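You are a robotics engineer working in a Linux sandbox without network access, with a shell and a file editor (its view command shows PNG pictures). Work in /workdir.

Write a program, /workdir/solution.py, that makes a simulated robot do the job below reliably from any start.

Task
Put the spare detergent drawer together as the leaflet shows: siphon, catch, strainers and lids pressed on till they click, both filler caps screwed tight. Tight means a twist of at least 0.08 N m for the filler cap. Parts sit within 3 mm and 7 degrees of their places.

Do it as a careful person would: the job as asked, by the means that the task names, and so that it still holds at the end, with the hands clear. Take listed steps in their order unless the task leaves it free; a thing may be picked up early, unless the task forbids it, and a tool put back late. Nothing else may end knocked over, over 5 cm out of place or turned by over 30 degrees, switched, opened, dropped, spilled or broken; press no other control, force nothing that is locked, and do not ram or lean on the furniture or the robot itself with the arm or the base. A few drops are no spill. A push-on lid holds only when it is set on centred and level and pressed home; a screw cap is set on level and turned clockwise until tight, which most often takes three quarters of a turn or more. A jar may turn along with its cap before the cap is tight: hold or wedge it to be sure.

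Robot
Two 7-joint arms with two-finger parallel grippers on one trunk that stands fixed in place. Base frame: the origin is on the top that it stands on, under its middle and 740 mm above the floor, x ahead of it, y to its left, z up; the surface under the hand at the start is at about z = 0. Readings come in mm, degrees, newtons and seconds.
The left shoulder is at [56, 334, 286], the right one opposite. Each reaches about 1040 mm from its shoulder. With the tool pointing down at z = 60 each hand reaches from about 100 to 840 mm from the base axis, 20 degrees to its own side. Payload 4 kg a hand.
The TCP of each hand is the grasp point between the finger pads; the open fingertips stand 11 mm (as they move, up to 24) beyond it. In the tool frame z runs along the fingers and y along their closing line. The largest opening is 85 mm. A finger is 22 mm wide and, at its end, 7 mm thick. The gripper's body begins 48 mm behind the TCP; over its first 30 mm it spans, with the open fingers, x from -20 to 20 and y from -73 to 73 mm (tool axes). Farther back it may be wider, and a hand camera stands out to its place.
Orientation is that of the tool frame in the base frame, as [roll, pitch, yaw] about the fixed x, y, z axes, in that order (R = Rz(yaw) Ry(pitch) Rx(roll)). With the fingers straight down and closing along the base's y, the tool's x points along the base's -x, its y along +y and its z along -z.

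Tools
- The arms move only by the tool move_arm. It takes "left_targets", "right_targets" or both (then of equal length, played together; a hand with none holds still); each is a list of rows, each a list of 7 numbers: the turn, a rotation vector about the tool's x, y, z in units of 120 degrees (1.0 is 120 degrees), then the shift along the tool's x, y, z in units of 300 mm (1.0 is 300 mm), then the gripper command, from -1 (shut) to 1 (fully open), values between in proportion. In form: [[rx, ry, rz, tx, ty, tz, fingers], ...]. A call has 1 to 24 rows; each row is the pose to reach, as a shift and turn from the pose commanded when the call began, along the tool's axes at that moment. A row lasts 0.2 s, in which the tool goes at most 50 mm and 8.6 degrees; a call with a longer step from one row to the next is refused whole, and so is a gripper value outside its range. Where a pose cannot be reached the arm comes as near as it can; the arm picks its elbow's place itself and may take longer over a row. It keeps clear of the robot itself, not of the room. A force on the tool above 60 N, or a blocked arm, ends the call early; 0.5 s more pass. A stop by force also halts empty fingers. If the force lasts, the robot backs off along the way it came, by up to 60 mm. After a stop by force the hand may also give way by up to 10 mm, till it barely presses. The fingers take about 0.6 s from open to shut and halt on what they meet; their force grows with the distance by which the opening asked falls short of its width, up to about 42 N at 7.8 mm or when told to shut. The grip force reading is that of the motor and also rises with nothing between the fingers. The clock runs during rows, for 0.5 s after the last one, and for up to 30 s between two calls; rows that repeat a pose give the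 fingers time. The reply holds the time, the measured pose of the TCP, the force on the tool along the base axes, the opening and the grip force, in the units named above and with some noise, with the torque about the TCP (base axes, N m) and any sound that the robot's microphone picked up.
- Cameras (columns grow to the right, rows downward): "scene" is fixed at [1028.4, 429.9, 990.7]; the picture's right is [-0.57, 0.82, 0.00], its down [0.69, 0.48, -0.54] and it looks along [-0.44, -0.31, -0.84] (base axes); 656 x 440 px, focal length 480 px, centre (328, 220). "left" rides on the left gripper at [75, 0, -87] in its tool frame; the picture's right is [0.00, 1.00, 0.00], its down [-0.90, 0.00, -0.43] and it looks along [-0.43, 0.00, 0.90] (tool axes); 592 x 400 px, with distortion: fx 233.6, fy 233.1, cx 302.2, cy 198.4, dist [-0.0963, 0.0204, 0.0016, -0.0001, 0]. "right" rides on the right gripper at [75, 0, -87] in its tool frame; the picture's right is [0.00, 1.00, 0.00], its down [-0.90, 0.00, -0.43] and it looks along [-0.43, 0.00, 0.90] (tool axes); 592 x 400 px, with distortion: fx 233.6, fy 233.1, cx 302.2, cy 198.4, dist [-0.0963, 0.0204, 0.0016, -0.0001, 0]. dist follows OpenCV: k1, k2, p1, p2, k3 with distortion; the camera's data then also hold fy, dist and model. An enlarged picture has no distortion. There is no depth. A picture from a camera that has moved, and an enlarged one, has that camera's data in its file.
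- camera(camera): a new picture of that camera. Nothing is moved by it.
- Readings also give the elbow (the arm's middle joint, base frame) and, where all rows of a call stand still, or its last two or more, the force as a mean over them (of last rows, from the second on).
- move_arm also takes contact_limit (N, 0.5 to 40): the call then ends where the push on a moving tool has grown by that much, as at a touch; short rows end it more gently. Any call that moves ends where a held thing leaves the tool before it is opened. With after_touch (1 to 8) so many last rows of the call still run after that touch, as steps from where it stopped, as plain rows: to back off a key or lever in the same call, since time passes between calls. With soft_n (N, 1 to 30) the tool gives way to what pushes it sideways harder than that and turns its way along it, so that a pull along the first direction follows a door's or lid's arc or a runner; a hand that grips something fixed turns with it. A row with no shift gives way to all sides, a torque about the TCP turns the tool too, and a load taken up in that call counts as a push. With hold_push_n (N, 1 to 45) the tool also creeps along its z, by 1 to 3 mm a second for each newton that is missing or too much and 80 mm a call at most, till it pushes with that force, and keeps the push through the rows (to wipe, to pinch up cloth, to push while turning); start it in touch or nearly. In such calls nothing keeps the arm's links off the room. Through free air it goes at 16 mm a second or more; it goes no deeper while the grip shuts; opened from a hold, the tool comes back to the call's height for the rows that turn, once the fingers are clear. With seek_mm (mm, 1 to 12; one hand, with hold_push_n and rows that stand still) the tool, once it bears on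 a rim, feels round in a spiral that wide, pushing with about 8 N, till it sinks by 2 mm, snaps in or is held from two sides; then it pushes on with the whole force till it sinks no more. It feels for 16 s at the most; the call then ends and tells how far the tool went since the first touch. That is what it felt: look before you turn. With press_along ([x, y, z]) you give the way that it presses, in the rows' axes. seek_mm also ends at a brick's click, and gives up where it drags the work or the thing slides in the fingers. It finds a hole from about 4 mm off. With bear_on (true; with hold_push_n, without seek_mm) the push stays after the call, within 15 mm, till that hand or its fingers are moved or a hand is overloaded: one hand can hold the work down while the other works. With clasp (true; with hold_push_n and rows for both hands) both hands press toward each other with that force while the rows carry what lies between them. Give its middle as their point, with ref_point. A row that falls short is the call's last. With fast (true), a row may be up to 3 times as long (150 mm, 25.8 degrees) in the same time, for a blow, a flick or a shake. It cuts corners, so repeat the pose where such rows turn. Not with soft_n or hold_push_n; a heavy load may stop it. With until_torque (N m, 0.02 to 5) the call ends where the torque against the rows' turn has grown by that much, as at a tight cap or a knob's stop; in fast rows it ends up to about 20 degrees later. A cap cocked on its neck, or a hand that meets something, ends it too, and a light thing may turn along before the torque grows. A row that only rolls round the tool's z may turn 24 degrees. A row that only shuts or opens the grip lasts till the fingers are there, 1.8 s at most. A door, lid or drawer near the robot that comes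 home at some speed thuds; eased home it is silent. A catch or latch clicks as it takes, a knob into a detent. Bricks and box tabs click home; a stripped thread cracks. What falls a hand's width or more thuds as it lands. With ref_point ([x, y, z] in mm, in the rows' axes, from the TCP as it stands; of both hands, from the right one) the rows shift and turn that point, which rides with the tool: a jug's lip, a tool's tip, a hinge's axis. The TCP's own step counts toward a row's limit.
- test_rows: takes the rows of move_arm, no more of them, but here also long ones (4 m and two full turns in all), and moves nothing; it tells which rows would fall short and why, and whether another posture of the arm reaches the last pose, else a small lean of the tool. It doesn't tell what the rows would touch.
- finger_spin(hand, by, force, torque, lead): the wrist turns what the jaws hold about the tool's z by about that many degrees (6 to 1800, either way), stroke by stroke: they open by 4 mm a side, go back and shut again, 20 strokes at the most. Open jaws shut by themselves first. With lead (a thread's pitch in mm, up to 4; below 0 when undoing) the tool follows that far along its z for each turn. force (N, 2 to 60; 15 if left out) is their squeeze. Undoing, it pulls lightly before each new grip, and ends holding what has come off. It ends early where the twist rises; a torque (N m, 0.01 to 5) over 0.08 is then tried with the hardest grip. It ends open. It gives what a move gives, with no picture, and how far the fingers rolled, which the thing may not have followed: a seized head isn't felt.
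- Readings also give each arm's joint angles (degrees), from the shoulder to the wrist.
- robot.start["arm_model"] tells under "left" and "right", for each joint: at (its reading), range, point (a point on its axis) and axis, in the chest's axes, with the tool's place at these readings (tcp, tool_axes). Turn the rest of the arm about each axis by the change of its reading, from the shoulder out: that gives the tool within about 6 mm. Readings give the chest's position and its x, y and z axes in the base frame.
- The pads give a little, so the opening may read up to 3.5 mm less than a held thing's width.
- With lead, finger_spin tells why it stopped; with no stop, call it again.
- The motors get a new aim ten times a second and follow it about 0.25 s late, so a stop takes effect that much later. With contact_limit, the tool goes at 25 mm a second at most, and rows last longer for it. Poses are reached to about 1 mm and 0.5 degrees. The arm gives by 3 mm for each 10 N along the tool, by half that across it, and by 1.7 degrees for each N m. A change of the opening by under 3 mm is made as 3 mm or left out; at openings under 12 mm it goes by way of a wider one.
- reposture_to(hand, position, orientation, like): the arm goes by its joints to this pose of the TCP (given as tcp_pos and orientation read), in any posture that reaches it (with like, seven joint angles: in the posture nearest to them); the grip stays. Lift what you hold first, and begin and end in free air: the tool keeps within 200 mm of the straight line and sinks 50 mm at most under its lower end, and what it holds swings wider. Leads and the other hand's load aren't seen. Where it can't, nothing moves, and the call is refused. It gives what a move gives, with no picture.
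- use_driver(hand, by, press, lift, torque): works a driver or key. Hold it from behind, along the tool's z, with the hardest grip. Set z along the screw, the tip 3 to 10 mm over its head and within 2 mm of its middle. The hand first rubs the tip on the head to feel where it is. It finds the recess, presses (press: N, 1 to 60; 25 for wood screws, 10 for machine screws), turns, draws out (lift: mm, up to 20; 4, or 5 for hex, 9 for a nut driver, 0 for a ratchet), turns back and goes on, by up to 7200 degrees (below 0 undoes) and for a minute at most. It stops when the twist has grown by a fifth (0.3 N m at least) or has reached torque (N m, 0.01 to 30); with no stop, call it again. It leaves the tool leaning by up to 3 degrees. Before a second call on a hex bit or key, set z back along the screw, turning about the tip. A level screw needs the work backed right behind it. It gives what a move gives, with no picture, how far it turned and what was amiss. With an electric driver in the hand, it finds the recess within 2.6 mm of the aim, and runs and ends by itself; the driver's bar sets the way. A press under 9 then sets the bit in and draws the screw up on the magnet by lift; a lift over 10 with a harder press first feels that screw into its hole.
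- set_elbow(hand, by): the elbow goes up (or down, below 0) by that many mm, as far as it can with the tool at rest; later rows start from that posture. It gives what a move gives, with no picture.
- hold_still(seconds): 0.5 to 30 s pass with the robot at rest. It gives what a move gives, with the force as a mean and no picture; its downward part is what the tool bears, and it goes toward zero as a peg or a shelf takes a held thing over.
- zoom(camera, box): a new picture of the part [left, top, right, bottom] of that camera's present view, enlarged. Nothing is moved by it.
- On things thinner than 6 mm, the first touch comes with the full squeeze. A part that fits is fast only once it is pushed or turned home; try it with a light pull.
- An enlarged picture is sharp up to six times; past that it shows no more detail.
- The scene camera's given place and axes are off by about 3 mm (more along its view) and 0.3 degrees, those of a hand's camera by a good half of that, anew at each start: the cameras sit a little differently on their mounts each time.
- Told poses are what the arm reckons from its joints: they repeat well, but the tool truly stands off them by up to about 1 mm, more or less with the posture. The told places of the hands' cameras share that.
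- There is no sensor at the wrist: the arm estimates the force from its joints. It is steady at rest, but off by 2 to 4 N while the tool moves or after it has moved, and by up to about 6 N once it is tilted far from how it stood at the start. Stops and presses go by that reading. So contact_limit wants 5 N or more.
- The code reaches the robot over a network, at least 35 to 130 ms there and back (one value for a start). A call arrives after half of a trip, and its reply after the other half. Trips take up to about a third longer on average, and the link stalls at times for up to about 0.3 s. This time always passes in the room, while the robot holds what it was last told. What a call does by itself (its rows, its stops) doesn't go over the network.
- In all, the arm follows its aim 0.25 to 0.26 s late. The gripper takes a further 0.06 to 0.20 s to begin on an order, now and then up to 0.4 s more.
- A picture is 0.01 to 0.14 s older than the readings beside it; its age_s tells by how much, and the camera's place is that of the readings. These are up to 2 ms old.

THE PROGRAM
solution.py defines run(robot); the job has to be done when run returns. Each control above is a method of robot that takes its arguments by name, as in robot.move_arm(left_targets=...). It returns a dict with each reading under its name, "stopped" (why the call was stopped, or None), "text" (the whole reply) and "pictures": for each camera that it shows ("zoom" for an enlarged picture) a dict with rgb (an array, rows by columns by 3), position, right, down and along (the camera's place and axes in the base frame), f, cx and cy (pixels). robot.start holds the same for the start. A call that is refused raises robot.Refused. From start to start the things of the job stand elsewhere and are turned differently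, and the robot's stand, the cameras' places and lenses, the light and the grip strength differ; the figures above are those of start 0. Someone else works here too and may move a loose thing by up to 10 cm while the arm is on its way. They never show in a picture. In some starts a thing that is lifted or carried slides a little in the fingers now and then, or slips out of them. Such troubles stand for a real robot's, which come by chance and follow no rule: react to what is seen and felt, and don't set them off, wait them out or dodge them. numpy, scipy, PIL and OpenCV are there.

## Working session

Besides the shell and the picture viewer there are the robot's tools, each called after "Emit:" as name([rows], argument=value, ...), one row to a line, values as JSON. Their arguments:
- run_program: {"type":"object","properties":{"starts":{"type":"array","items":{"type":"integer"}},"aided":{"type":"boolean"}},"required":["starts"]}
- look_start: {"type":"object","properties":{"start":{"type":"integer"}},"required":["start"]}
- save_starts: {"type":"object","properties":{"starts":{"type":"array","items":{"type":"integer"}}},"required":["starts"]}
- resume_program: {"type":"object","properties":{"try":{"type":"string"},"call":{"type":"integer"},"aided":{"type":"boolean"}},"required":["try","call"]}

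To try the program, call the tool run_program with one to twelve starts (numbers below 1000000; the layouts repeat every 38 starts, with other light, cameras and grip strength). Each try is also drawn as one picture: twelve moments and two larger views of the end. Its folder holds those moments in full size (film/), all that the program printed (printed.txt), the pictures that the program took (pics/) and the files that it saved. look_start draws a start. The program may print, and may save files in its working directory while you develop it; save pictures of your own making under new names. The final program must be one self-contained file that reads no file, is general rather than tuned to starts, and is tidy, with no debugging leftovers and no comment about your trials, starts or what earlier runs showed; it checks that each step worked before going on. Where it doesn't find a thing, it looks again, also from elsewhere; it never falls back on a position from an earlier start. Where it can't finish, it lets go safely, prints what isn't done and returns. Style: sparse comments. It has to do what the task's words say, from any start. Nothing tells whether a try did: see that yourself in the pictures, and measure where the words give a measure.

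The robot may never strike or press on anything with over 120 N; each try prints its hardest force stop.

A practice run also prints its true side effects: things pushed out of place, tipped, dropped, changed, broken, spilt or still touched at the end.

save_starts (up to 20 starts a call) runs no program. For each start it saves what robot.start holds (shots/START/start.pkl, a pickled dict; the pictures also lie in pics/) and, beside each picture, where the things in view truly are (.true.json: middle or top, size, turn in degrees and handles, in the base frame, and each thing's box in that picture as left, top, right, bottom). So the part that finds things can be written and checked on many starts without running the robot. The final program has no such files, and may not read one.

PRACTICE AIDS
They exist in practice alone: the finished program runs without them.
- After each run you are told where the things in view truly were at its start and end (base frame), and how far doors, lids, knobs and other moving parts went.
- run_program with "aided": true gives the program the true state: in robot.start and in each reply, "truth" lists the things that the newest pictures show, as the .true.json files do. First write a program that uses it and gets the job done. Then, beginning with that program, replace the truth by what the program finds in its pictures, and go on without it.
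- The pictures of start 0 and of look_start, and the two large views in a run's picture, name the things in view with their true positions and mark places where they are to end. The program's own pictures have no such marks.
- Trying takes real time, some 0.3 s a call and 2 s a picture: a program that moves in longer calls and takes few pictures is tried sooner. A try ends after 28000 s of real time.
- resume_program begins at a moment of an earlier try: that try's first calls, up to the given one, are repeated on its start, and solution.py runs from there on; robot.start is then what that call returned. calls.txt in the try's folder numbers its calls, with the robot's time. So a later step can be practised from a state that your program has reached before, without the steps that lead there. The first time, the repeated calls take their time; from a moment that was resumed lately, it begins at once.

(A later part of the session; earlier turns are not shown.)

```bash
cd /workdir && cat src/a_geometry.py src/b_parts.py
```

```text
import functools
import itertools
import types

import cv2
import numpy as np
from scipy.ndimage import gaussian_filter1d
from scipy.sparse.csgraph import dijkstra
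from scipy.spatial import ConvexHull, Delaunay
from scipy.spatial.transform import Rotation

X, Y, Z = np.eye(3)
CORNERS = np.array(list(itertools.product((-1.0, 1.0), repeat=3)))
PLAY = 4.0  # mm by which each finger opens off a part


# ---------------------------------------------------------------- poses

def unit(v):
    return v / (np.linalg.norm(v, axis=-1, keepdims=True) + 1e-12)


def turn(axis, degrees):
    return Rotation.from_rotvec(np.radians(degrees) * np.asarray(axis, float)).as_matrix()


def pose(R=None, p=(0, 0, 0)):
    T = np.eye(4)
    T[:3, :3] = np.eye(3) if R is None else R
    T[:3, 3] = p
    return T


def inverse(T):
    out = np.zeros_like(T)
    out[..., :3, :3] = np.swapaxes(T[..., :3, :3], -1, -2)
    out[..., :3, 3] = -np.einsum('...ji,...j->...i', T[..., :3, :3], T[..., :3, 3])
    out[..., 3, 3] = 1
    return out


def apply(T, points):
    return np.asarray(points, float) @ T[:3, :3].T + T[:3, 3]


def shifted(T, by):
    out = T.copy()
    out[..., :3, 3] += by
    return out


def twisted(T, twist, about):
    """T shifted by twist[:3] and turned by the rotation vector twist[3:] about a point."""
    R = Rotation.from_rotvec(twist[3:]).as_matrix()
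    return pose(R @ T[:3, :3], R @ (T[:3, 3] - about) + about + twist[:3])


def angle_between(A, B):
    trace = np.einsum('...ij,...ij->...', A[..., :3, :3], B[..., :3, :3])
    return np.degrees(np.arccos(np.clip((trace - 1) / 2, -1, 1)))


def aligned(a, b):
    """The smallest rotation that takes direction a to direction b."""
    axis = np.cross(a, b)
    if np.linalg.norm(axis) < 1e-9:
        axis = np.cross(a, X if abs(a[0]) < 0.9 else Y)
    return turn(unit(axis), np.degrees(np.arccos(np.clip(a @ b, -1, 1))))


# ---------------------------------------------------------------- shapes

class Boxes:
    """Oriented boxes, each swollen by a margin; the poses may carry one leading batch axis."""

    def __init__(self, poses, half, margin=0.0):
        self.poses, self.half = np.array(poses, float), np.array(half, float)
        self.margin = np.broadcast_to(margin, len(self.half))

    def at(self, T, margin=0.0):
        return Boxes(T[..., None, :, :] @ self.poses, self.half, self.margin + margin)

    def __add__(self, other):
        return Boxes(np.concatenate([self.poses, other.poses], -3), np.r_[self.half, other.half],
                     np.r_[self.margin, other.margin])

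    def flat(self):
        count = self.poses.size // (16 * len(self.half))
        return Boxes(self.poses.reshape(-1, 4, 4), np.tile(self.half, (count, 1)), np.tile(self.margin, count))

    def beyond(self, normals):
        """How far each member of the batch reaches along each normal."""
        poses = self.poses.reshape(-1, len(self.half), 4, 4)
        reach = (np.abs(normals @ poses[..., :3, :3]) * self.half[:, None]).sum(-1)
        return (poses[..., :3, 3] @ normals.T + reach + self.margin[:, None]).max(1)

    def gap(self, fixed, enough=20.0):
        """The least gap to some fixed boxes for each member of the batch, by separating axes."""
        poses = self.poses.reshape(-1, len(self.half), 4, 4)
        least = np.full(len(poses), enough)
        bulk = np.linalg.norm(self.half, axis=1) + self.margin + enough
        for back, half, margin in zip(inverse(fixed.poses), fixed.half, fixed.margin):
            t = poses[..., :3, 3] @ back[:3, :3].T + back[:3, 3]
            n, a = np.nonzero((np.maximum(np.abs(t) - half, 0) ** 2).sum(-1) < (bulk + margin) ** 2)
            if not len(n):
                continue
            t, mine = t[n, a], self.half[a]
            edges = np.swapaxes(back[:3, :3] @ poses[n, a, :3, :3], 1, 2)
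            nearest = t - (np.clip((edges @ t[..., None])[..., 0], -mine, mine)[:, None] @ edges)[:, 0]
            axes = np.concatenate([np.broadcast_to(np.eye(3), edges.shape), edges,
                                   unit(np.stack([t - np.clip(t, -half, half), nearest], 1))]
                                  + [unit(np.cross(edges, axis) + 1e-6) for axis in np.eye(3)], 1)
            apart = np.abs(axes @ t[..., None]) - np.abs(axes @ np.swapaxes(edges, 1, 2)) @ mine[..., None]
            apart = apart[..., 0] - np.abs(axes) @ half
            np.minimum.at(least, n, apart.max(1) - self.margin[a] - margin)
        return least


def balls(centres, radius):
    poses = np.tile(np.eye(4), np.shape(centres)[:-1] + (1, 1))
    poses[..., :3, 3] = centres
    return Boxes(poses, np.zeros((poses.shape[-3], 3)), radius)


class Solid:
    """A convex piece, its edges rounded by the given radius."""

    def __init__(self, points, radius=0.0, axes=np.eye(3)):
        self.points, self.radius = np.asarray(points, float), radius
        hull = ConvexHull(self.points)
        _, first, face = np.unique(np.round(hull.equations, 4) + 0.0, axis=0,
                                   return_index=True, return_inverse=True)
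        face = face.ravel()
        self.planes = hull.equations[first].copy()
        self.planes[:, 3] -= radius
        self.edges = []
        for i, corners in enumerate(hull.simplices):
            for k, j in enumerate(hull.neighbors[i]):
                if face[i] < face[j]:
                    a, b = self.points[np.delete(corners, k)]
                    self.edges.append((a, b, self.planes[face[i], :3], self.planes[face[j], :3]))
        along = self.points @ axes
        self.box = pose(axes, axes @ (along.min(0) + along.max(0)) / 2), np.ptp(along, axis=0) / 2 + radius

    def distance(self, points):
        return (points @ self.planes[:, :3].T + self.planes[:, 3]).max(-1)


def block(x, y, z, radius=0.0):
    spans = [(-s / 2, s / 2) if np.isscalar(s) else sorted(s) for s in (x, y, z)]
    return Solid(list(itertools.product(*[(a + radius, b - radius) for a, b in spans])), radius)


def circle(diameter, z, at=(0, 0), sides=24):
    a = np.arange(sides) * 2 * np.pi / sides
    return np.c_[at[0] + diameter / 2 * np.cos(a), at[1] + diameter / 2 * np.sin(a), np.full(sides, float(z))]


def oblong(x, y, z, at=(0, 0)):
    return np.array([[at[0] + u * x / 2, at[1] + v * y / 2, z] for u, v in ((1, 1), (-1, 1), (-1, -1), (1, -1))])


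def lathe(profile, at=(0, 0)):
    return Solid(np.vstack([circle(d, z, at) for d, z in profile]))


class Shape:
    """Convex solids plus lines drawn on them, with points sampled along all edges."""

    def __init__(self, solids, marks=(), step=3.0):
        self.solids, self.marks = solids, marks
        self.planes = np.vstack([s.planes for s in solids])
        self.first_plane = np.cumsum([0] + [len(s.planes) for s in solids[:-1]])
        self.corners = np.vstack([s.points for s in solids])
        self.low = np.min([s.points.min(0) - s.radius for s in solids], 0)
        self.high = np.max([s.points.max(0) + s.radius for s in solids], 0)
        self.middle = (self.low + self.high) / 2
        self.reach = np.linalg.norm(self.high - self.low) / 2
        self.boxes = Boxes(*zip(*(s.box for s in solids)))
        rows = []

        def sample(a, b, n1, n2, radius, crease, owner):
            length = np.linalg.norm(b - a)
            count = max(1, int(round(length / step)))
            for t in (np.arange(count) + 0.5) / count:
                rows.append(np.r_[a + t * (b - a), (b - a) / length, n1, n2, radius, crease, length / count, owner])

        for index, solid in enumerate(solids):
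            for a, b, n1, n2 in solid.edges:
                sample(a, b, n1, n2, solid.radius, n1 @ n2 < 0.9 and solid.radius < 1.1, index)
        rows = np.array(rows)
        open_edge = np.ones(len(rows), bool)
        for n, other in ((rows[:, 6:9], rows[:, 9:12]), (rows[:, 9:12], rows[:, 6:9])):
            inward = -unit(other - n * (other * n).sum(1, keepdims=True))
            probe = rows[:, :3] + n * (rows[:, 12:13] + 0.1) + 0.2 * inward
            open_edge &= np.min([s.distance(probe) for s in solids], 0) > 0
        rows = list(rows[open_edge])
        for loop, normal in marks:
            for a, b in zip(loop, np.roll(loop, -1, 0)):
                n = unit((a + b) / 2 - loop.mean(0)) if normal is None else np.asarray(normal, float)
                sample(a, b, n, n, 0.0, True, -1)
        rows = np.array(rows)
        self.at, self.along, self.n1, self.n2 = rows[:, :3], rows[:, 3:6], rows[:, 6:9], rows[:, 9:12]
        self.radius, self.crease, self.length = rows[:, 12], rows[:, 13] > 0, rows[:, 14]
        self.foreign = rows[:, 15:16] != np.arange(len(solids))

    @classmethod
    def joined(cls, pieces):
        """One shape made of several, each with its offset."""
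        return cls([Solid(solid.points + at, solid.radius) for shape, at in pieces for solid in shape.solids],
                   [(loop + at, normal) for shape, at in pieces for loop, normal in shape.marks])

    def hides(self, eye, points, counted=True, slack=0.3):
        """Which points (shape frame) lie behind the shape as seen from eye."""
        near = self.planes[:, :3] @ eye + self.planes[:, 3] + slack
        far = points @ self.planes[:, :3].T + self.planes[:, 3] + slack
        cut = near / np.where(np.abs(near - far) < 1e-9, 1e-9, near - far)
        enter = np.where(near > 0, np.where(far < 0, cut, 2.0), 0.0)
        leave = np.where((near <= 0) & (far > 0), cut, 1.0)
        crossed = np.maximum.reduceat(enter, self.first_plane, 1) < np.minimum.reduceat(leave, self.first_plane, 1)
        return (crossed & counted).any(1)

    def edges_from(self, eye):
        """The edge points seen from eye: place, direction, outward normal, length, on the outline or not."""
        ray = unit(eye - self.at)
        f1, f2 = (self.n1 * ray).sum(1) > 0, (self.n2 * ray).sum(1) > 0
        rim = f1 != f2
        across = np.cross(self.along, ray)
        keep = (rim | (self.crease & f1 & f2)) & (np.linalg.norm(across, axis=1) > 0.2)
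        out = unit(across) * np.where((across * (self.n1 + self.n2)).sum(1) < 0, -1, 1)[:, None]
        at = self.at + np.where(rim[:, None], out, unit(self.n1 + self.n2)) * self.radius[:, None]
        keep[keep] = ~self.hides(eye, at[keep], self.foreign[keep])
        length = self.length * np.linalg.norm(across, axis=1)
        return at[keep], self.along[keep], out[keep], length[keep], rim[keep]


# ---------------------------------------------------------------- the gripper and the things (mm)

def fingertip(opening):
    """How far the fingertips stand beyond the TCP."""
    return np.sqrt(57.5 ** 2 - (opening / 2 - 5.7) ** 2) - 33


def pad_spans(opening, play=0.0):
    tip = fingertip(opening)
    return [(22, (s * opening / 2, s * (opening / 2 + play + thick)), (tip - 38, tip - short))
            for s in (1, -1) for thick, short in ((7, 0), (13.5, 6.5))]


@functools.cache
def finger_shape(opening):
    """What the gripper hides from a camera."""
    tip, y = fingertip(opening), opening / 2
    outline = [(y, tip - 36), (y + 15, tip - 36), (y + 35, tip - 44), (min(y, 8), -58), (73, -70), (73, -97), (8, -97)]
    links = [Solid([(x, s * y, z) for x in (-19, 19) for y, z in outline]) for s in (1, -1)]
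    return Shape([block(*span) for span in pad_spans(opening)] + links + [block(46, 70, (-100, -47))], step=20)


@functools.cache
def gripper_boxes(opening, play=PLAY):
    """The room that the gripper needs while it opens from a hold, with a safety margin."""
    tip, wide = fingertip(opening), opening + 2 * play
    spans = pad_spans(opening, play) + [
        (31, wide + 30, (tip - 44, tip - 36)), (36, wide + 66, (tip - 56, tip - 43)),
        (40, min(146, wide + 90), (tip - 72, tip - 56)), (40, 146, (-97, tip - 72)), (76, 84, (-185, -78)),
        ((37, 99), 30, (-125, -81)), ((-57, -30), 36, (-119, -80)), ((33, 80), 92, (-162, -141))]
    return Boxes(*zip(*(block(*span).box for span in spans)), [0.8] * 4 + [1.5, 2, 3, 4, 3, 5, 4, 5])


def pad_shape(opening):
    """The two finger pads, to find the camera's place by."""
    tip, bend = fingertip(opening), np.radians(np.linspace(0, 90, 5))
    outline = np.r_[np.c_[6.2 + 4.7 * np.cos(bend), tip - 4.7 + 4.7 * np.sin(bend)], [[10.9, tip - 37.2]]]
    pads = [Solid([(u * x, s * (opening / 2 + y), z) for x, z in outline for u in (1, -1) for y in (0, 6.6)])
            for s in (1, -1)]
    seams = [(np.array([(10.9, s * (opening / 2 + 1.5), tip - z) for z in (4.7, 37.2)]), X) for s in (1, -1)]
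    return Shape(pads, seams, 1)


def holds(shape, zone, across, up, floors, places=(0,), cost=0.0, steepest=60, spins=(0,)):
    """Grasps that close across a zone, leaning from the up direction, the pads' lowest corner on a floor."""
    low, high = np.array([(-s / 2, s / 2) if np.isscalar(s) else s for s in zone], float).T
    side, middle, width = np.cross(up, across), (low + high) / 2, (high - low) @ np.abs(across)
    grid = np.array(list(itertools.product(*(np.arange(a, b + 0.1) if not n else [(a + b) / 2]
                                             for a, b, n in zip(low, high, across)))))
    offsets = np.array([0, -2, 2, -4, 4, -6, 6, -8, 8, -10, 10])
    for place, floor, angle, way in itertools.product(places, floors, range(-steepest, steepest + 1, 15), (1, -1)):
        ahead = turn(across, angle) @ -up
        R = np.c_[np.cross(way * across, ahead), way * across, ahead]
        tips = middle + (place + offsets[:, None]) * side + (floor + 11 * abs(ahead @ side) - middle @ up) * up
        tools = np.array([pose(R, tip - fingertip(width) * ahead) for tip in tips])
        costs = np.where(gripper_boxes(width + 2).at(tools).gap(shape.boxes) > 0, 0.04 * np.abs(offsets), np.inf)
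        for k, tip in enumerate(tips):
            pad = (grid - tip) @ R
            pad = pad[(np.abs(pad[:, 0]) < 9.6) & (pad[:, 2] < -1) & (pad[:, 2] > -36)]
            span = np.linalg.norm(np.ptp(pad, axis=0)) if len(pad) else 0
            costs[k] += 30 / span if span > 5 else np.inf
        if np.isfinite(costs.min()):
            for spin_ in spins:
                yield pose(turn(Z, spin_)) @ tools[costs.argmin()], width, cost + costs.min() + 0.02 * abs(place)


def chroma(rgb):
    logs = np.log(np.asarray(rgb, np.float32) + 6)
    return logs[..., 0] - logs[..., 1], logs[..., 2] - logs[..., 1]


def hue(angle, full, width):
    """How much pixels, balanced so that the table is grey 100, look like a colour (0 to 1)."""
    c, s = np.float32(np.cos(np.radians(angle))), np.float32(np.sin(np.radians(angle)))

    def likeness(rgb):
        a, b = chroma(rgb)
        along, aside = a * c + b * s, b * c - a * s
        return np.clip(along / full, 0, 1) * np.exp(-(aside / (0.04 + width * np.abs(along))) ** 2)
    return likeness


def white(rgb):
    level = np.log(np.asarray(rgb, np.float32).mean(-1) / 70 + 0.01)
    return np.clip(level, 0, 1) * np.clip(2 - np.hypot(*chroma(rgb)) / 0.15, 0, 1)


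blue, pink, orange = hue(146, 0.45, 0.25), hue(10, 0.3, 0.3), hue(-54, 0.65, 0.3)
green, pale_green = hue(217, 0.45, 0.2), hue(236, 0.18, 0.25)


class Grasps:
    """Tool poses in a thing's frame, with their widths and costs."""

    def __init__(self, rows):
        self.poses, self.widths, self.costs = (np.array(column) for column in zip(*rows))


class Kind:
    """A sort of thing: shape, colour, symmetry about z, ways to lie (the usual one first) and grasps."""

    def __init__(self, shape, tint, turns=1, downs=(-Z,), zones=(), coloured=None):
        self.shape, self.tint, self.turns, self.coloured = shape, tint, turns, coloured or shape
        self.symmetries = np.array([pose(turn(Z, 360 * k / turns)) for k in range(turns)])
        self.rests = [pose(aligned(unit(np.array(down, float)), -Z)) for down in downs]
        for rest in self.rests:
            rest[:2, 3] = -apply(rest, shape.middle)[:2]
            rest[2, 3] = max(solid.radius - apply(rest, solid.points)[:, 2].min() for solid in shape.solids)
        self.zones = zones

    def grasps(self):
        return Grasps(row for zone in self.zones for row in holds(self.shape, *zone))


def peg(x, y, top, tip, at=(0, 0)):
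    return Solid(np.vstack([oblong(x, y, top, at), oblong(x, y, tip + 2, at), oblong(x - 2.4, y, tip, at)]))


def tray_kind():
    solids = [block(170, 200, (0, 3.8)), block((29, 83), (44.5, 47.5), (1, 45)), block(24, (80, 99), (1, 45)),
              lathe([(10, 1), (10, 36.5), (7, 38)], (56.25, 72.25))]
    marks = [(oblong(12.8, 8.8, 45, (0, 89)), Z)]
    for s in (1, -1):
        solids += [block((85 * s, 82 * s), 200, (0, 45)), block(170, (100 * s, 97 * s), (0, 45)),
                   block((27.5 * s, 30.5 * s), 198, (1, 45)), block((46 * s, 64 * s), (-116, -99), (0, 40))]
        solids += [block((23.6 * s, 29 * s), y, (1, 43)) for y in ((-15.4, -12.6), (-7.4, -4.6))]
        marks.append((oblong(9.1, 9.1, 40, (55 * s, -108.1)), Z))
    return Kind(Shape(solids, marks), white, zones=[
        ((40, (-100, -97), (5, 45)), Y, Z, (22,), (0,), 2, 30),
        *((((x - 1.5, x + 1.5), (-80, 30), (5, 45)), X, Z, (22,), (-50, 50), 0, 30) for x in (29, -29))])


def flap_kind():
    shape = Shape([block(38, 22, (0, 4), 1), block(54, 4, (0.5, 40), 0.5), block(24, 12, (40, 64), 1.5)], step=2)
    faces, sides = (22, 12, (41, 63)), (24, 10, (41, 63))
    return Kind(shape, blue, 2, (-Z, (0, -12, 1)), [(faces, Y, Z, (44,)), (sides, X, Z, (44,), (0,), 0.3),
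                                                    (sides, X, Y, (-4.5,), (0,), 0.5)])


def catch_kind():
    shape = Shape([block(26, 18, (0, 16), 3), peg(12, 8, 1, -16)], step=1.5)
    long_way, short_way, stem = (26, 12, (3, 13)), (20, 18, (3, 13)), (12, 8, (-15, -3))
    return Kind(shape, orange, 2, (-Y, -X, Z, (0, -3, -1), (-7, 0, -3)), [
        (long_way, X, Z, (1.8,)), (short_way, Y, Z, (1.8,), (0,), 0.3),
        (long_way, X, Y, (-7.5,)), ((8, 8, (-16, 16)), Z, Y, (-7.5,), (0,), 2),
        (short_way, Y, X, (-9,)), (long_way, X, -Z, (-14,)),
        (stem, X, Y, (-7.5,), (4.5,), 0.5, 30), (stem, Y, X, (-9,), (-4.5,), 1, 0), (stem, X, -Z, (3,), (0,), 0, 0)])


def tube_kind(diameter, length, tint, bands=()):
    profile = [(diameter, 0), (diameter, length - 2), (diameter - 4, length)]
    marks = [(circle(diameter, z), None) for z in bands] + [(circle(diameter / 2 - 0.7, 0), -Z)]
    ends = Shape([lathe([profile[0], (diameter, bands[0])]), lathe([(diameter, bands[1])] + profile[1:])]) if bands else None
    line, table = (diameter, 0, (0, length - 2)), 1.5 - diameter / 2
    return Kind(Shape([lathe(profile)], marks, 1.5), tint, 24, (-Y, -Z, Z), [
        (line, X, Z, (length - 17, length - 23), (0,), 0, 30), (line, X, -Z, (-17,), (0,), 0, 30),
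        (line, X, Y, (table,), (8 - length / 2, 0, length / 2 - 9)),
        ((12, 12, (0, length)), Z, Y, (table,), (0,), 2)], ends)


def tank_kind(length, tint):
    solids = [block(48, length - 2, (0, 3)), lathe([(8, 2), (8, 15.5), (6, 16.5)])]
    for s in (1, -1):
        solids += [block((25 * s, 22 * s), length - 2, (0, 60), 1.2),
                   block(48, (s * length / 2, s * (length / 2 - 3)), (0, 60), 1.2)]
    sides, places = (50, 110, (0, 60)), (0, -length / 5, length / 5)
    return Kind(Shape(solids), tint, 2, (-Z, -X, Z), [
        (sides, X, Z, (44,), places, 0, 45), (sides, X, -Z, (-18,), places, 0, 30),
        (((22, 25), 110, (0, 60)), Z, X, (8,), places, 1, 30)])


def lid_kind(length, tint):
    plug = np.vstack([oblong(43, length - 7, 7), oblong(43, length - 7, 2), oblong(39, length - 7, 0)])
    top = np.vstack([oblong(48.4 - a, length - 1.6 - b, z) for a, b in ((0, 6), (2, 2), (6, 0)) for z in (7.3, 9.7)])
    shape = Shape([Solid(top, 0.8), Solid(plug), lathe([(24, 8), (24, 21.3), (22, 22.5)])], [(circle(18, 22.5), Z)])
    neck, plate, places = (0, 24, (11, 21)), (50, 130, (7, 10)), (0, -45, 45)
    return Kind(shape, tint, 2, (-Z, Z, (-6, 0, 7)), [
        (neck, Y, Z, (12,), (0,), 0, 45), (neck, Y, Z, (12,), (0,), 0.7, 45, (45, 90, 135)),
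        (plate, X, Z, (1.5,), places, 3), (plate, X, -Z, (-15,), places, 1, 30)])


def cap_kind():
    shape = Shape([lathe([(34.6, 0), (34.6, 14.4), (31.7, 16)])], [(circle(25.5, 0), -Z)], 2)
    line = (35, 0, (0, 14))
    return Kind(shape, white, 24, (-Z, Z, -Y), [(line, X, Z, (1.8,)), (line, X, -Z, (-14.2,)), (line, X, Y, (-9,))])


def front_kind():
    solids = [block(180, (-12, 0), (0, 74), 2), block(112, (-26, -9), (0, 12), 2)]
    for x in (55, -55):
        solids += [block((x - 8, x + 8), (-2, 14), (39, 46), 0.8), peg(8, 8, 41, 18.3, (x, 9.3))]
    edges = (120, (-10, -2), (0, 74))
    return Kind(Shape(solids), pale_green, 1, (-Z, (0, -62, 14), Y), [
        ((130, (-12, 0), (20, 72)), Y, Z, (48,), (0, -30, 30)),
        (edges, Z, Y, (-11,), (0, -28, 28), 2, 30), (edges, Z, -Y, (-4,), (0, -28, 28), 2, 30)])


def leaflet_kind():
    lean = turn(X, 63.1)
    panel = Solid(block(420, 297, 2).points @ lean.T + (0, -29.3, 133), axes=lean)
    prop = Solid([(x, y, z) for x in (-205, 205) for y, z in ((-94, 0), (96, 0), (-26, 130))], axes=lean)
    return Kind(Shape([panel, prop], step=8), white, coloured=Shape([panel], step=8))


class Thing:
    """A thing in the room. Its pose is kept relative to what bears it: a hand, another thing or the table.

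    A part goes entry mm deep into its seat on its parent, and finds the way in from play mm aside.
    """

    def __init__(self, name, kind, parent=None, seat=(0, 0, 0), entry=0.0, play=(0, 0), joint='loose'):
        self.name, self.kind, self.shape = name, kind, kind.shape
        self.parent, self.seat, self.entry, self.play, self.joint = parent, pose(p=seat), entry, play, joint
        self.base = self.local = self.gripped = self.sure = None
        self.fast = False

    @property
    def T(self):
        return self.local if self.base is None else self.base.T @ self.local

    @property
    def known(self):
        return self.local is not None

    @property
    def middle(self):
        return apply(self.T, self.shape.middle)

    @property
    def home(self):
        return self.parent.T @ self.seat

    @property
    def offset(self):
        """Where the part's foot is, seen from its seat."""
        return (inverse(self.home) @ self.T)[:3, 3]

    def put(self, T, base=None):
        self.base, self.local = base, T if base is None else inverse(base.T) @ T

    def forget(self):
        self.base = self.local = None
        self.fast = False


def the_things():
    """The leaflet, the tray and the parts in the leaflet's order."""
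    tray, strainer, cap = Thing('tray', tray_kind()), tube_kind(18, 48, white, (8, 34)), cap_kind()
    sides = (('detergent', 192, blue, (-56.25, 0, 3.8)), ('softener', 140, pink, (56.25, -26.25, 3.8)))
    tanks = [Thing(f'{name} tank', tank_kind(length, tint), tray, seat, 41.2, (0.7, 0.7))
             for name, length, tint, seat in sides]
    lids = [Thing(f'{name} lid', lid_kind(length, tint), tank, (0, 0, 53.5), 6.5, (1.2, 0.5), 'click')
            for (name, length, tint, _), tank in zip(sides, tanks)]
    return Thing('leaflet', leaflet_kind()), tray, [
        Thing('powder flap', flap_kind(), tray, (0, -10, 3.8), 41.2, (0.5, 0.6)),
        Thing('release catch', catch_kind(), tray, (0, 89, 45), 16, (0.9, 0.45), 'click'),
        Thing('siphon cap', tube_kind(22, 60, green), tray, (56.25, 72.25, 6.2), 31.8, (1.2, 1.2), 'click'),
        *tanks,
        *(Thing(f'strainer of the {tank.name}', strainer, tank, (0, 0, 4.4), 12.1, (1.0, 1.0), 'click') for tank in tanks),
        *lids,
        *(Thing(f'filler cap of the {lid.name}', cap, lid, (0, 0, 10.5), 12, (0.9, 0.9), 'screw') for lid in lids),
        Thing('drawer front', front_kind(), tray, (0, -117.4, 1), 20.7, (1.0, 0.55))]
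```

```bash
cd /workdir && cat src/c_vision.py src/d_arm.py src/e_hand.py
```

```text
# ---------------------------------------------------------------- pictures and edge fitting

class View:
    """An undistorted picture with its camera's pose."""

    def __init__(self, picture, mount=np.eye(4), blockers=(), balance=(1, 1, 1)):
        axes = np.array([picture['right'], picture['down'], picture['along']], float).T
        self.told = pose(Rotation.from_matrix(axes).as_matrix(), picture['position'])
        self.T = self.told @ mount
        self.f, self.centre = picture['f'], np.array([picture['cx'], picture['cy']]) - 0.5
        self.rgb = np.asarray(picture['rgb'], np.float32) * np.float32(balance)
        self.size = np.array(self.rgb.shape[1::-1])
        self.blockers = list(blockers)
        self.blurs = {}

    @property
    def eye(self):
        return self.T[:3, 3]

    def project(self, points):
        q = (points - self.eye) @ self.T[:3, :3]
        depth = np.maximum(q[..., 2], 1e-3)
        return self.centre + self.f * q[..., :2] / depth[..., None], depth

    def rays(self, pixels):
        q = (np.asarray(pixels, float) - self.centre) / self.f
        return unit(np.concatenate([q, np.ones(q.shape[:-1] + (1,))], -1) @ self.T[:3, :3].T)

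    def on_level(self, pixels, z):
        rays = self.rays(pixels)
        return self.eye + rays * ((z - self.eye[2]) / np.minimum(rays[..., 2], -1e-3))[..., None]

    def inside(self, pixels, border=2):
        return ((pixels > border) & (pixels < self.size - 1 - border)).all(-1)

    def sees(self, points, others=()):
        seen = self.inside(self.project(points)[0])
        for shape, T in self.blockers + list(others):
            back = inverse(T)
            eye, local = apply(back, self.eye), apply(back, points)
            ray = local - eye
            t = np.clip(ray @ (shape.middle - eye) / (ray * ray).sum(1), 0, 1)
            near = seen & (np.linalg.norm(eye + t[:, None] * ray - shape.middle, axis=1) < shape.reach)
            if near.any():
                seen[near] = ~shape.hides(eye, local[near])
        return seen

    def colours(self, pixels, blur=0.8):
        blur = round(blur * 2) / 2 or 0.5
        if blur not in self.blurs:
            self.blurs[blur] = cv2.GaussianBlur(self.rgb, (0, 0), blur)
        flat = np.asarray(pixels, np.float32).reshape(len(pixels), -1, 2)
        found = cv2.remap(self.blurs[blur], flat, None, cv2.INTER_LINEAR, borderMode=cv2.BORDER_REPLICATE)
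        return found.reshape(np.shape(pixels)[:-1] + (3,))


def edge_peaks(view, pixels, normals, reach, tint, outline):
    """Along each normal: the offsets (px) and strengths of the four clearest edges."""
    step = max(0.75, reach / 24)
    count = int(np.ceil(reach / step)) + 4
    offsets = np.arange(-count, count + 1) * step
    lines = pixels[:, None] + normals[:, None] * offsets[:, None]
    aside = normals[:, None, ::-1] * (1, -1) * max(1.5, step)
    profile = sum(view.colours(lines + k * aside, max(1.0, 0.6 * step)) for k in (-1, 0, 1)) / 3
    inner, outer = profile[:, :-4], profile[:, 4:]
    change = gaussian_filter1d(profile, 0.8, axis=1, order=1)[:, 2:-2] * 4
    grey = change.mean(-1)
    slope = np.sqrt(grey ** 2 + 3 * ((change - grey[..., None]) ** 2).sum(-1))
    contrast = slope / ((inner + outer).mean(-1) / 2 + 25)
    left, mid, right = slope[:, :-2], slope[:, 1:-1], slope[:, 2:]
    where = offsets[3:-3] + step * np.clip(0.5 * (left - right) / np.minimum(left - 2 * mid + right, -1e-6), -1, 1)
    contrast = contrast[:, 1:-1]
    strength = ((mid > left) & (mid >= right)) * contrast ** 2 / (contrast ** 2 + 0.045 ** 2)
    strength *= np.clip(contrast / (0.3 * contrast.max(1, keepdims=True) + 1e-6), 0.3, 1)
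    if tint is not None:
        fall = np.clip(0.5 + (tint(inner) - tint(outer))[:, 1:-1] * 3, 0, 1)
        strength *= np.where(outline[:, None], 0.3 + 0.7 * fall, 0.65)
    best = np.argsort(-strength, axis=1)[:, :4]
    return np.take_along_axis(where, best, 1), np.take_along_axis(strength, best, 1)


class Edges:
    """A shape's visible edge points in some views, with the picture edges found near them (mm)."""

    def __init__(self, shape, T, views, reach, tint=None, others=(), most=260):
        parts = []
        about = apply(T, shape.middle)
        for index, view in enumerate(views):
            at, along, out, length, rim = shape.edges_from(apply(inverse(T), view.eye))
            at, along, out = apply(T, at), along @ T[:3, :3].T, out @ T[:3, :3].T
            keep = np.flatnonzero(view.sees(at, others) & (at[:, 2] > -3))
            if len(keep) < 4:
                continue
            thin = max(1.0, len(keep) / most)
            keep = keep[(np.arange(int(len(keep) / thin)) * thin).astype(int)]
            at, along, out, length, rim = at[keep], along[keep], out[keep], length[keep] * thin, rim[keep]
            pixels, depth = view.project(at)
            normal = unit(view.project(at + 0.1 * along)[0] - pixels)[:, ::-1] * (1, -1)
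            moved = (view.project(at + 0.1 * out)[0] - pixels) * 10
            scale = (normal * moved).sum(1)
            normal, scale = normal * np.sign(scale)[:, None], np.abs(scale)
            pixel = 1 / np.median(scale)
            offsets, strength = edge_peaks(view, pixels, normal, max(4.0, reach / pixel), tint, rim)
            parts.append((at, out, length, offsets / scale[:, None], strength,
                          np.full(len(at), pixel), np.full(len(at), index)))
        self.count = sum(len(p[0]) for p in parts)
        if self.count:
            self.at, self.out, self.length, self.offsets, self.strength, self.pixel, self.view = (
                np.concatenate(c) for c in zip(*parts))
            self.gain = np.c_[self.out, np.cross(self.at - about, self.out)]
            self.weight = self.length / self.length.sum()

    def support(self, moves, width):
        """How well each row of moves (mm along the normals) puts the points on picture edges."""
        miss = (self.offsets.astype(np.float32) - moves[..., None].astype(np.float32)) / width[:, None].astype(np.float32)
        return (self.strength.astype(np.float32) / (1 + miss * miss) ** 2).max(-1) @ self.weight

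    def matches(self, moves, width):
        miss = self.offsets - moves[:, None]
        worth = self.strength / (1 + (miss / width[:, None]) ** 2) ** 2
        best = worth.argmax(1)[:, None]
        return np.take_along_axis(miss, best, 1)[:, 0], np.take_along_axis(worth, best, 1)[:, 0]


class Fit:
    def __init__(self, T, score=0.0, seen=0.0, covariance=None):
        self.T, self.score, self.seen, self.covariance = T, score, seen, covariance


def spread(shift=(0, 0, 0), swing=(0, 0, 0), axes=np.eye(3)):
    """Standard deviations (mm, degrees) along and about some axes, as columns of twists."""
    columns = np.zeros((6, 6))
    columns[:3, :3] = axes * np.broadcast_to(shift, 3)
    columns[3:, 3:] = axes * np.radians(np.broadcast_to(swing, 3))
    return columns[:, np.abs(columns).sum(0) > 0]


def fit(shape, start, views, prior, tint=None, others=(), wobble=0.0, search=True):
    """Move a shape from its start pose, within the prior, until its edges lie on those of the views.

    Each view may stand off its reckoned place by about wobble mm.
    """
    about = apply(start, shape.middle)
    size = prior.shape[1]
    lever = np.r_[1, 1, 1, [0.8 * shape.reach] * 3]
    reach = 2.5 * np.sqrt(((prior * lever[:, None]) ** 2).sum(1)).max() + 2 * wobble
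    x = np.zeros(size + (3 * len(views) if wobble else 0))
    random = np.random.default_rng(1)
    fine = 0
    for stage in range(8):
        edges = Edges(shape, twisted(start, prior @ x[:size], about), views, reach, tint, others)
        if edges.count < 8:
            return Fit(start)
        gain = edges.gain @ prior
        floor = np.maximum(1.3 * edges.pixel, 0.3)
        if search and reach > 4 * np.median(floor) + 2 * wobble:
            mean, cloud = np.zeros(size), random.normal(size=(150 * size, size))
            cloud *= min(1.3, 0.5 * reach / (np.abs(gain).sum(1).mean() / 2 + 1e-6))
            for shrink in (4, 6, 9):
                tries = np.vstack([np.zeros(size), mean, mean + cloud])
                worth = edges.support(tries @ gain.T, np.maximum(floor + wobble, reach / shrink))
                worth -= 0.002 * ((tries + x[:size]) ** 2).sum(1)
                elite = tries[np.argsort(-worth)[:4 * size]]
                mean = elite[0]
                cloud = random.normal(size=(100 * size, len(elite))) @ (elite - elite.mean(0)) / np.sqrt(len(elite))
        else:
            mean = np.zeros(size)
        if wobble:
            mine = edges.view[:, None] == np.arange(len(views))
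            gain = np.c_[gain, (mine[:, :, None] * edges.out[:, None] * wobble).reshape(edges.count, -1)]
        step = np.r_[mean, x[size:]]
        base = np.r_[x[:size], np.zeros(len(x) - size)]
        noise = np.maximum(0.6 * edges.pixel, 0.1)
        for shrink in (4, 5, 6, 8, 10, 12):
            miss, worth = edges.matches(gain @ step, np.maximum(floor, reach / shrink))
            weight = worth * edges.weight * 16 * np.sqrt(len(views)) / noise ** 2
            information = (gain.T * weight) @ gain + np.eye(len(x))
            step += np.linalg.solve(information, gain.T @ (weight * miss) - base - step)
        x = base + step
        least = 4 * np.median(floor) + 2 * wobble
        fine += reach <= least
        if fine == 2:
            break
        reach = max(reach / 2.5, 0.99 * least)
    score = edges.matches(gain @ step, 1.5 * floor)[1] @ edges.weight
    covariance = prior @ np.linalg.inv(information)[:size, :size] @ prior.T
    return Fit(twisted(start, prior @ x[:size], about), score, edges.length.sum() / len(views), covariance)


# ---------------------------------------------------------------- arm kinematics

def spin(axis, radians):
    return Rotation.from_rotvec(np.asarray(radians)[..., None] * axis).as_matrix()


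def wrap(degrees):
    return (degrees + 180) % 360 - 180


class Arm:
    """Batch kinematics of one arm, from the model that the robot gives."""

    def __init__(self, model, chest):
        points, axes = apply(chest, model['point']), unit(np.array(model['axis']) @ chest[:3, :3].T)
        tool = chest @ pose(Rotation.from_matrix(np.array(model['tool_axes']).T).as_matrix(), model['tcp'])
        for j, reading in enumerate(model['at']):
            undo = twisted(np.eye(4), np.r_[0, 0, 0, -np.radians(reading) * axes[j]], points[j])
            points[j + 1:], axes[j + 1:] = apply(undo, points[j + 1:]), axes[j + 1:] @ undo[:3, :3].T
            tool = undo @ tool
        self.points, self.axes, self.tool = points, axes, tool
        self.limits = np.array(model['range'], float)
        self.shoulder = np.r_[points[0, :2], points[1, 2]]
        self.upper, self.fore, self.hand = np.diff([points[1, 2], points[3, 2], points[5, 2], tool[2, 3]])
        self.sense = np.sign(axes.sum(1))

    def forward(self, q):
        """Joint points, joint axes and tool poses for rows of joint angles."""
        q = np.radians(np.atleast_2d(q))
        R, p = np.tile(np.eye(3), (len(q), 1, 1)), np.zeros((len(q), 3))
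        points, axes = [], []
        for j in range(7):
            points.append(R @ self.points[j] + p)
            axes.append(R @ self.axes[j])
            R = R @ spin(self.axes[j], q[:, j])
            p = points[-1] - R @ self.points[j]
        T = np.tile(np.eye(4), (len(q), 1, 1))
        T[:, :3, :3], T[:, :3, 3] = R @ self.tool[:3, :3], R @ self.tool[:3, 3] + p
        return np.stack(points, 1), np.stack(axes, 1), T

    def follow(self, q, T, rounds=4):
        """Joint angles near q that reach the poses T, and whether they do."""
        q = np.array(np.atleast_2d(q), float)
        for k in range(rounds + 1):
            points, axes, now = self.forward(q)
            swing = Rotation.from_matrix(T[..., :3, :3] @ np.swapaxes(now[:, :3, :3], 1, 2)).as_rotvec()
            error = np.c_[(T[..., :3, 3] - now[:, :3, 3]) / 400, swing]
            if k < rounds:
                J = np.concatenate([np.cross(axes, now[:, None, :3, 3] - points) / 400, axes], 2)
                pull = np.linalg.solve(np.swapaxes(J, 1, 2) @ J + 1e-4 * np.eye(6), error[..., None])
                q += np.clip(np.degrees((J @ pull)[..., 0]), -20, 20)
        return q, np.abs(error).max(1) < 0.003

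    def postures(self, T, swivel):
        """Elbow-up joint angles for tool poses, the elbow swung aside by swivel degrees."""
        reach = T[:, :3, 3] - self.hand * T[:, :3, 2] - self.shoulder
        d = np.clip(np.linalg.norm(reach, axis=1), self.upper - self.fore + 1, self.upper + self.fore - 1)
        u = unit(reach)
        up = unit(Z - u * u[:, 2:])
        swivel = np.radians(swivel)[:, None]
        side = np.cos(swivel) * up + np.sin(swivel) * np.cross(u, up)
        lift = np.arccos((self.upper ** 2 + d * d - self.fore ** 2) / (2 * self.upper * d))[:, None]
        bend = np.arccos((d * d - self.upper ** 2 - self.fore ** 2) / (2 * self.upper * self.fore))
        z, x = np.cos(lift) * u + np.sin(lift) * side, np.sin(lift) * u - np.cos(lift) * side
        upper = np.stack([x, np.cross(z, x), z], 2)
        wrist = np.swapaxes(upper @ spin(Y, bend), 1, 2) @ T[:, :3, :3] @ self.tool[:3, :3].T

        def euler(R):
            return np.c_[np.arctan2(R[:, 1, 2], R[:, 0, 2]), np.arccos(np.clip(R[:, 2, 2], -1, 1)),
                         np.arctan2(R[:, 2, 1], -R[:, 2, 0])]

        return wrap(np.degrees(np.c_[euler(upper), bend, euler(wrist)]) * self.sense)

    def links(self, q):
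        """Balls round the arm's links, and the tool poses."""
        points, _, T = self.forward(q)
        shoulder, elbow, wrist = points[:, 1], points[:, 3], points[:, 5]
        centres = ([shoulder + t * (elbow - shoulder) for t in np.linspace(0.35, 1, 6)]
                   + [elbow + t * (wrist - elbow) for t in np.linspace(1 / 6, 1, 6)]
                   + [wrist + d * T[:, :3, 2] for d in (45, 90)])
        return balls(np.stack(centres, 1), [62] * 6 + [54] * 6 + [48] * 2), T

    def room(self, q):
        """Degrees left to the nearest joint limit."""
        return np.minimum(q - self.limits[:, 0], self.limits[:, 1] - q).min(-1)


# ---------------------------------------------------------------- one hand of the robot

CAMERA = pose(np.c_[Y, turn(Y, -25.5) @ -X, turn(Y, -25.5) @ Z], (75, 0, -87))


class Trouble(Exception):
    """A step did not go as planned."""


class Hand:
    def __init__(self, robot, name):
        start = robot.start
        self.robot, self.name, self.other = robot, name, None
        self.arm = Arm(start['arm_model'][name], pose(np.array(start['chest axes']).T, start['chest position']))
        self.lens = start['pictures'][name]
        self.mount, self.balance = np.eye(4), np.ones(3)
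        self.load, self.fingers = None, 1.0
        self.read(start)
        self.aim = self.T

    def read(self, reply):
        angles, position, self.q, self.force = (
            np.array(reply[f'{self.name}_{key}'], float) for key in ('orientation', 'tcp_pos', 'joint angles', 'force'))
        self.opening = float(reply[f'{self.name}_opening'])
        self.T = pose(Rotation.from_euler('xyz', angles, degrees=True).as_matrix(), position)

    def call(self, tool, aim=None, **arguments):
        """Run a tool of the robot and keep track of the pose that it is commanded to."""
        try:
            reply = getattr(self.robot, tool)(**arguments)
        except self.robot.Refused as refusal:
            raise Trouble(f'{tool} was refused: {refusal}')
        self.read(reply)
        self.other.read(reply)
        self.aim = aim if aim is not None and not reply['stopped'] and self.is_at(aim, 1.5) else self.T
        return reply

    def is_at(self, T, slack):
        return np.linalg.norm(T[:3, 3] - self.T[:3, 3]) < slack and angle_between(T, self.T) < slack

    def rows(self, T, step=40.0, stay=0):
        change = inverse(self.aim) @ T
        swing = Rotation.from_matrix(change[:3, :3]).as_rotvec(degrees=True)
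        count = int(max(np.linalg.norm(change[:3, 3]) / step, np.linalg.norm(swing) / 7)) + 1
        shares = np.minimum(np.arange(1, min(count + stay, 24) + 1) / min(count, 24), 1)
        return [[*map(float, share * np.r_[swing / 120, change[:3, 3] / 300]), self.fingers] for share in shares]

    def feel(self, T, step=40.0, stay=0, **options):
        """A straight move that may end early."""
        return self.call('move_arm', T, **{f'{self.name}_targets': self.rows(T, step, stay)}, **options)

    def move(self, T, step=40.0, **options):
        self.expect(self.feel(T, step, **options), T)

    def push(self, force, rows=8, **options):
        """Press straight down with a force; the hand then still presses."""
        return self.call('move_arm', **{f'{self.name}_targets': self.rows(self.aim, stay=rows - 1)},
                         hold_push_n=force, press_along=(-self.T[2, :3]).tolist(), **options)

    def expect(self, reply, T):
        if reply['stopped'] or not self.is_at(T, 4):
            raise Trouble(f'the {self.name} hand did not arrive: {reply["stopped"] or "out of reach"}')

    def set_fingers(self, opening):
        self.fingers = float(np.clip(opening / 42.5 - 1, -1, 1))

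    def grip(self, opening):
        self.set_fingers(opening)
        return self.feel(self.aim)

    def swing(self, goal):
        """Go to a posture on a straight line in joint space, in pieces that keep the tool near its chord."""
        shares = np.linspace(0, 1, 9)[:, None]
        path = self.q + shares * (goal - self.q)
        tools = self.arm.forward(path)[2]
        places = tools[:, :3, 3]
        bow = np.linalg.norm(places - places[0] - shares * (places[-1] - places[0]), axis=1).max()
        if bow > 150 or places[:, 2].min() < places[[0, -1], 2].min() - 30:
            self.swing(path[4])
            return self.swing(goal)
        angles = Rotation.from_matrix(tools[-1, :3, :3]).as_euler('xyz', degrees=True)
        self.expect(self.call('reposture_to', tools[-1], hand=self.name, position=places[-1].tolist(),
                              orientation=angles.tolist(), like=goal.tolist()), tools[-1])

    def boxes(self):
        """The gripper and its load, in the tool frame."""
        gripper = gripper_boxes(int(min(max(self.opening, 0), 85)))
        return gripper + self.load.shape.boxes.at(self.load.local, 2) if self.load else gripper

    def body(self, q):
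        links, T = self.arm.links(q)
        return links + self.boxes().at(T)

    def blockers(self):
        held = [(self.load.shape, self.load.T)] if self.load else []
        return [(finger_shape(int(min(max(self.opening, 0), 85))), self.T)] + held

    def look(self, points=None):
        """A picture from the hand's camera, enlarged round some points or whole."""
        size = np.array(self.lens['rgb'].shape[1::-1], float)
        low, high = np.zeros(2), size
        if points is not None:
            local = apply(inverse(self.T @ CAMERA @ self.mount), points)
            flat = np.clip(local[:, :2] / np.maximum(local[:, 2:], 1), -1.4, 1.4)
            r2 = (flat ** 2).sum(1, keepdims=True)
            bent = flat * (1 + self.lens['dist'][0] * r2 + self.lens['dist'][1] * r2 ** 2)
            pixels = np.clip(bent * self.lens['f'] + (self.lens['cx'], self.lens['cy']), 0, size)
            half = size / 2 * max((np.ptp(pixels, axis=0) / size).max(), 1 / 6)
            middle = np.clip((pixels.min(0) + pixels.max(0)) / 2, half, size - half)
            low, high = middle - half, middle + half
        picture = self.robot.zoom(camera=self.name, box=np.r_[low, high].round(1).tolist())['pictures']['zoom']
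        view = View(picture, self.mount, balance=self.balance)
        self.T = view.told @ inverse(CAMERA)
        view.blockers = self.blockers()[:1] + self.other.blockers()[:1]
        return view
```

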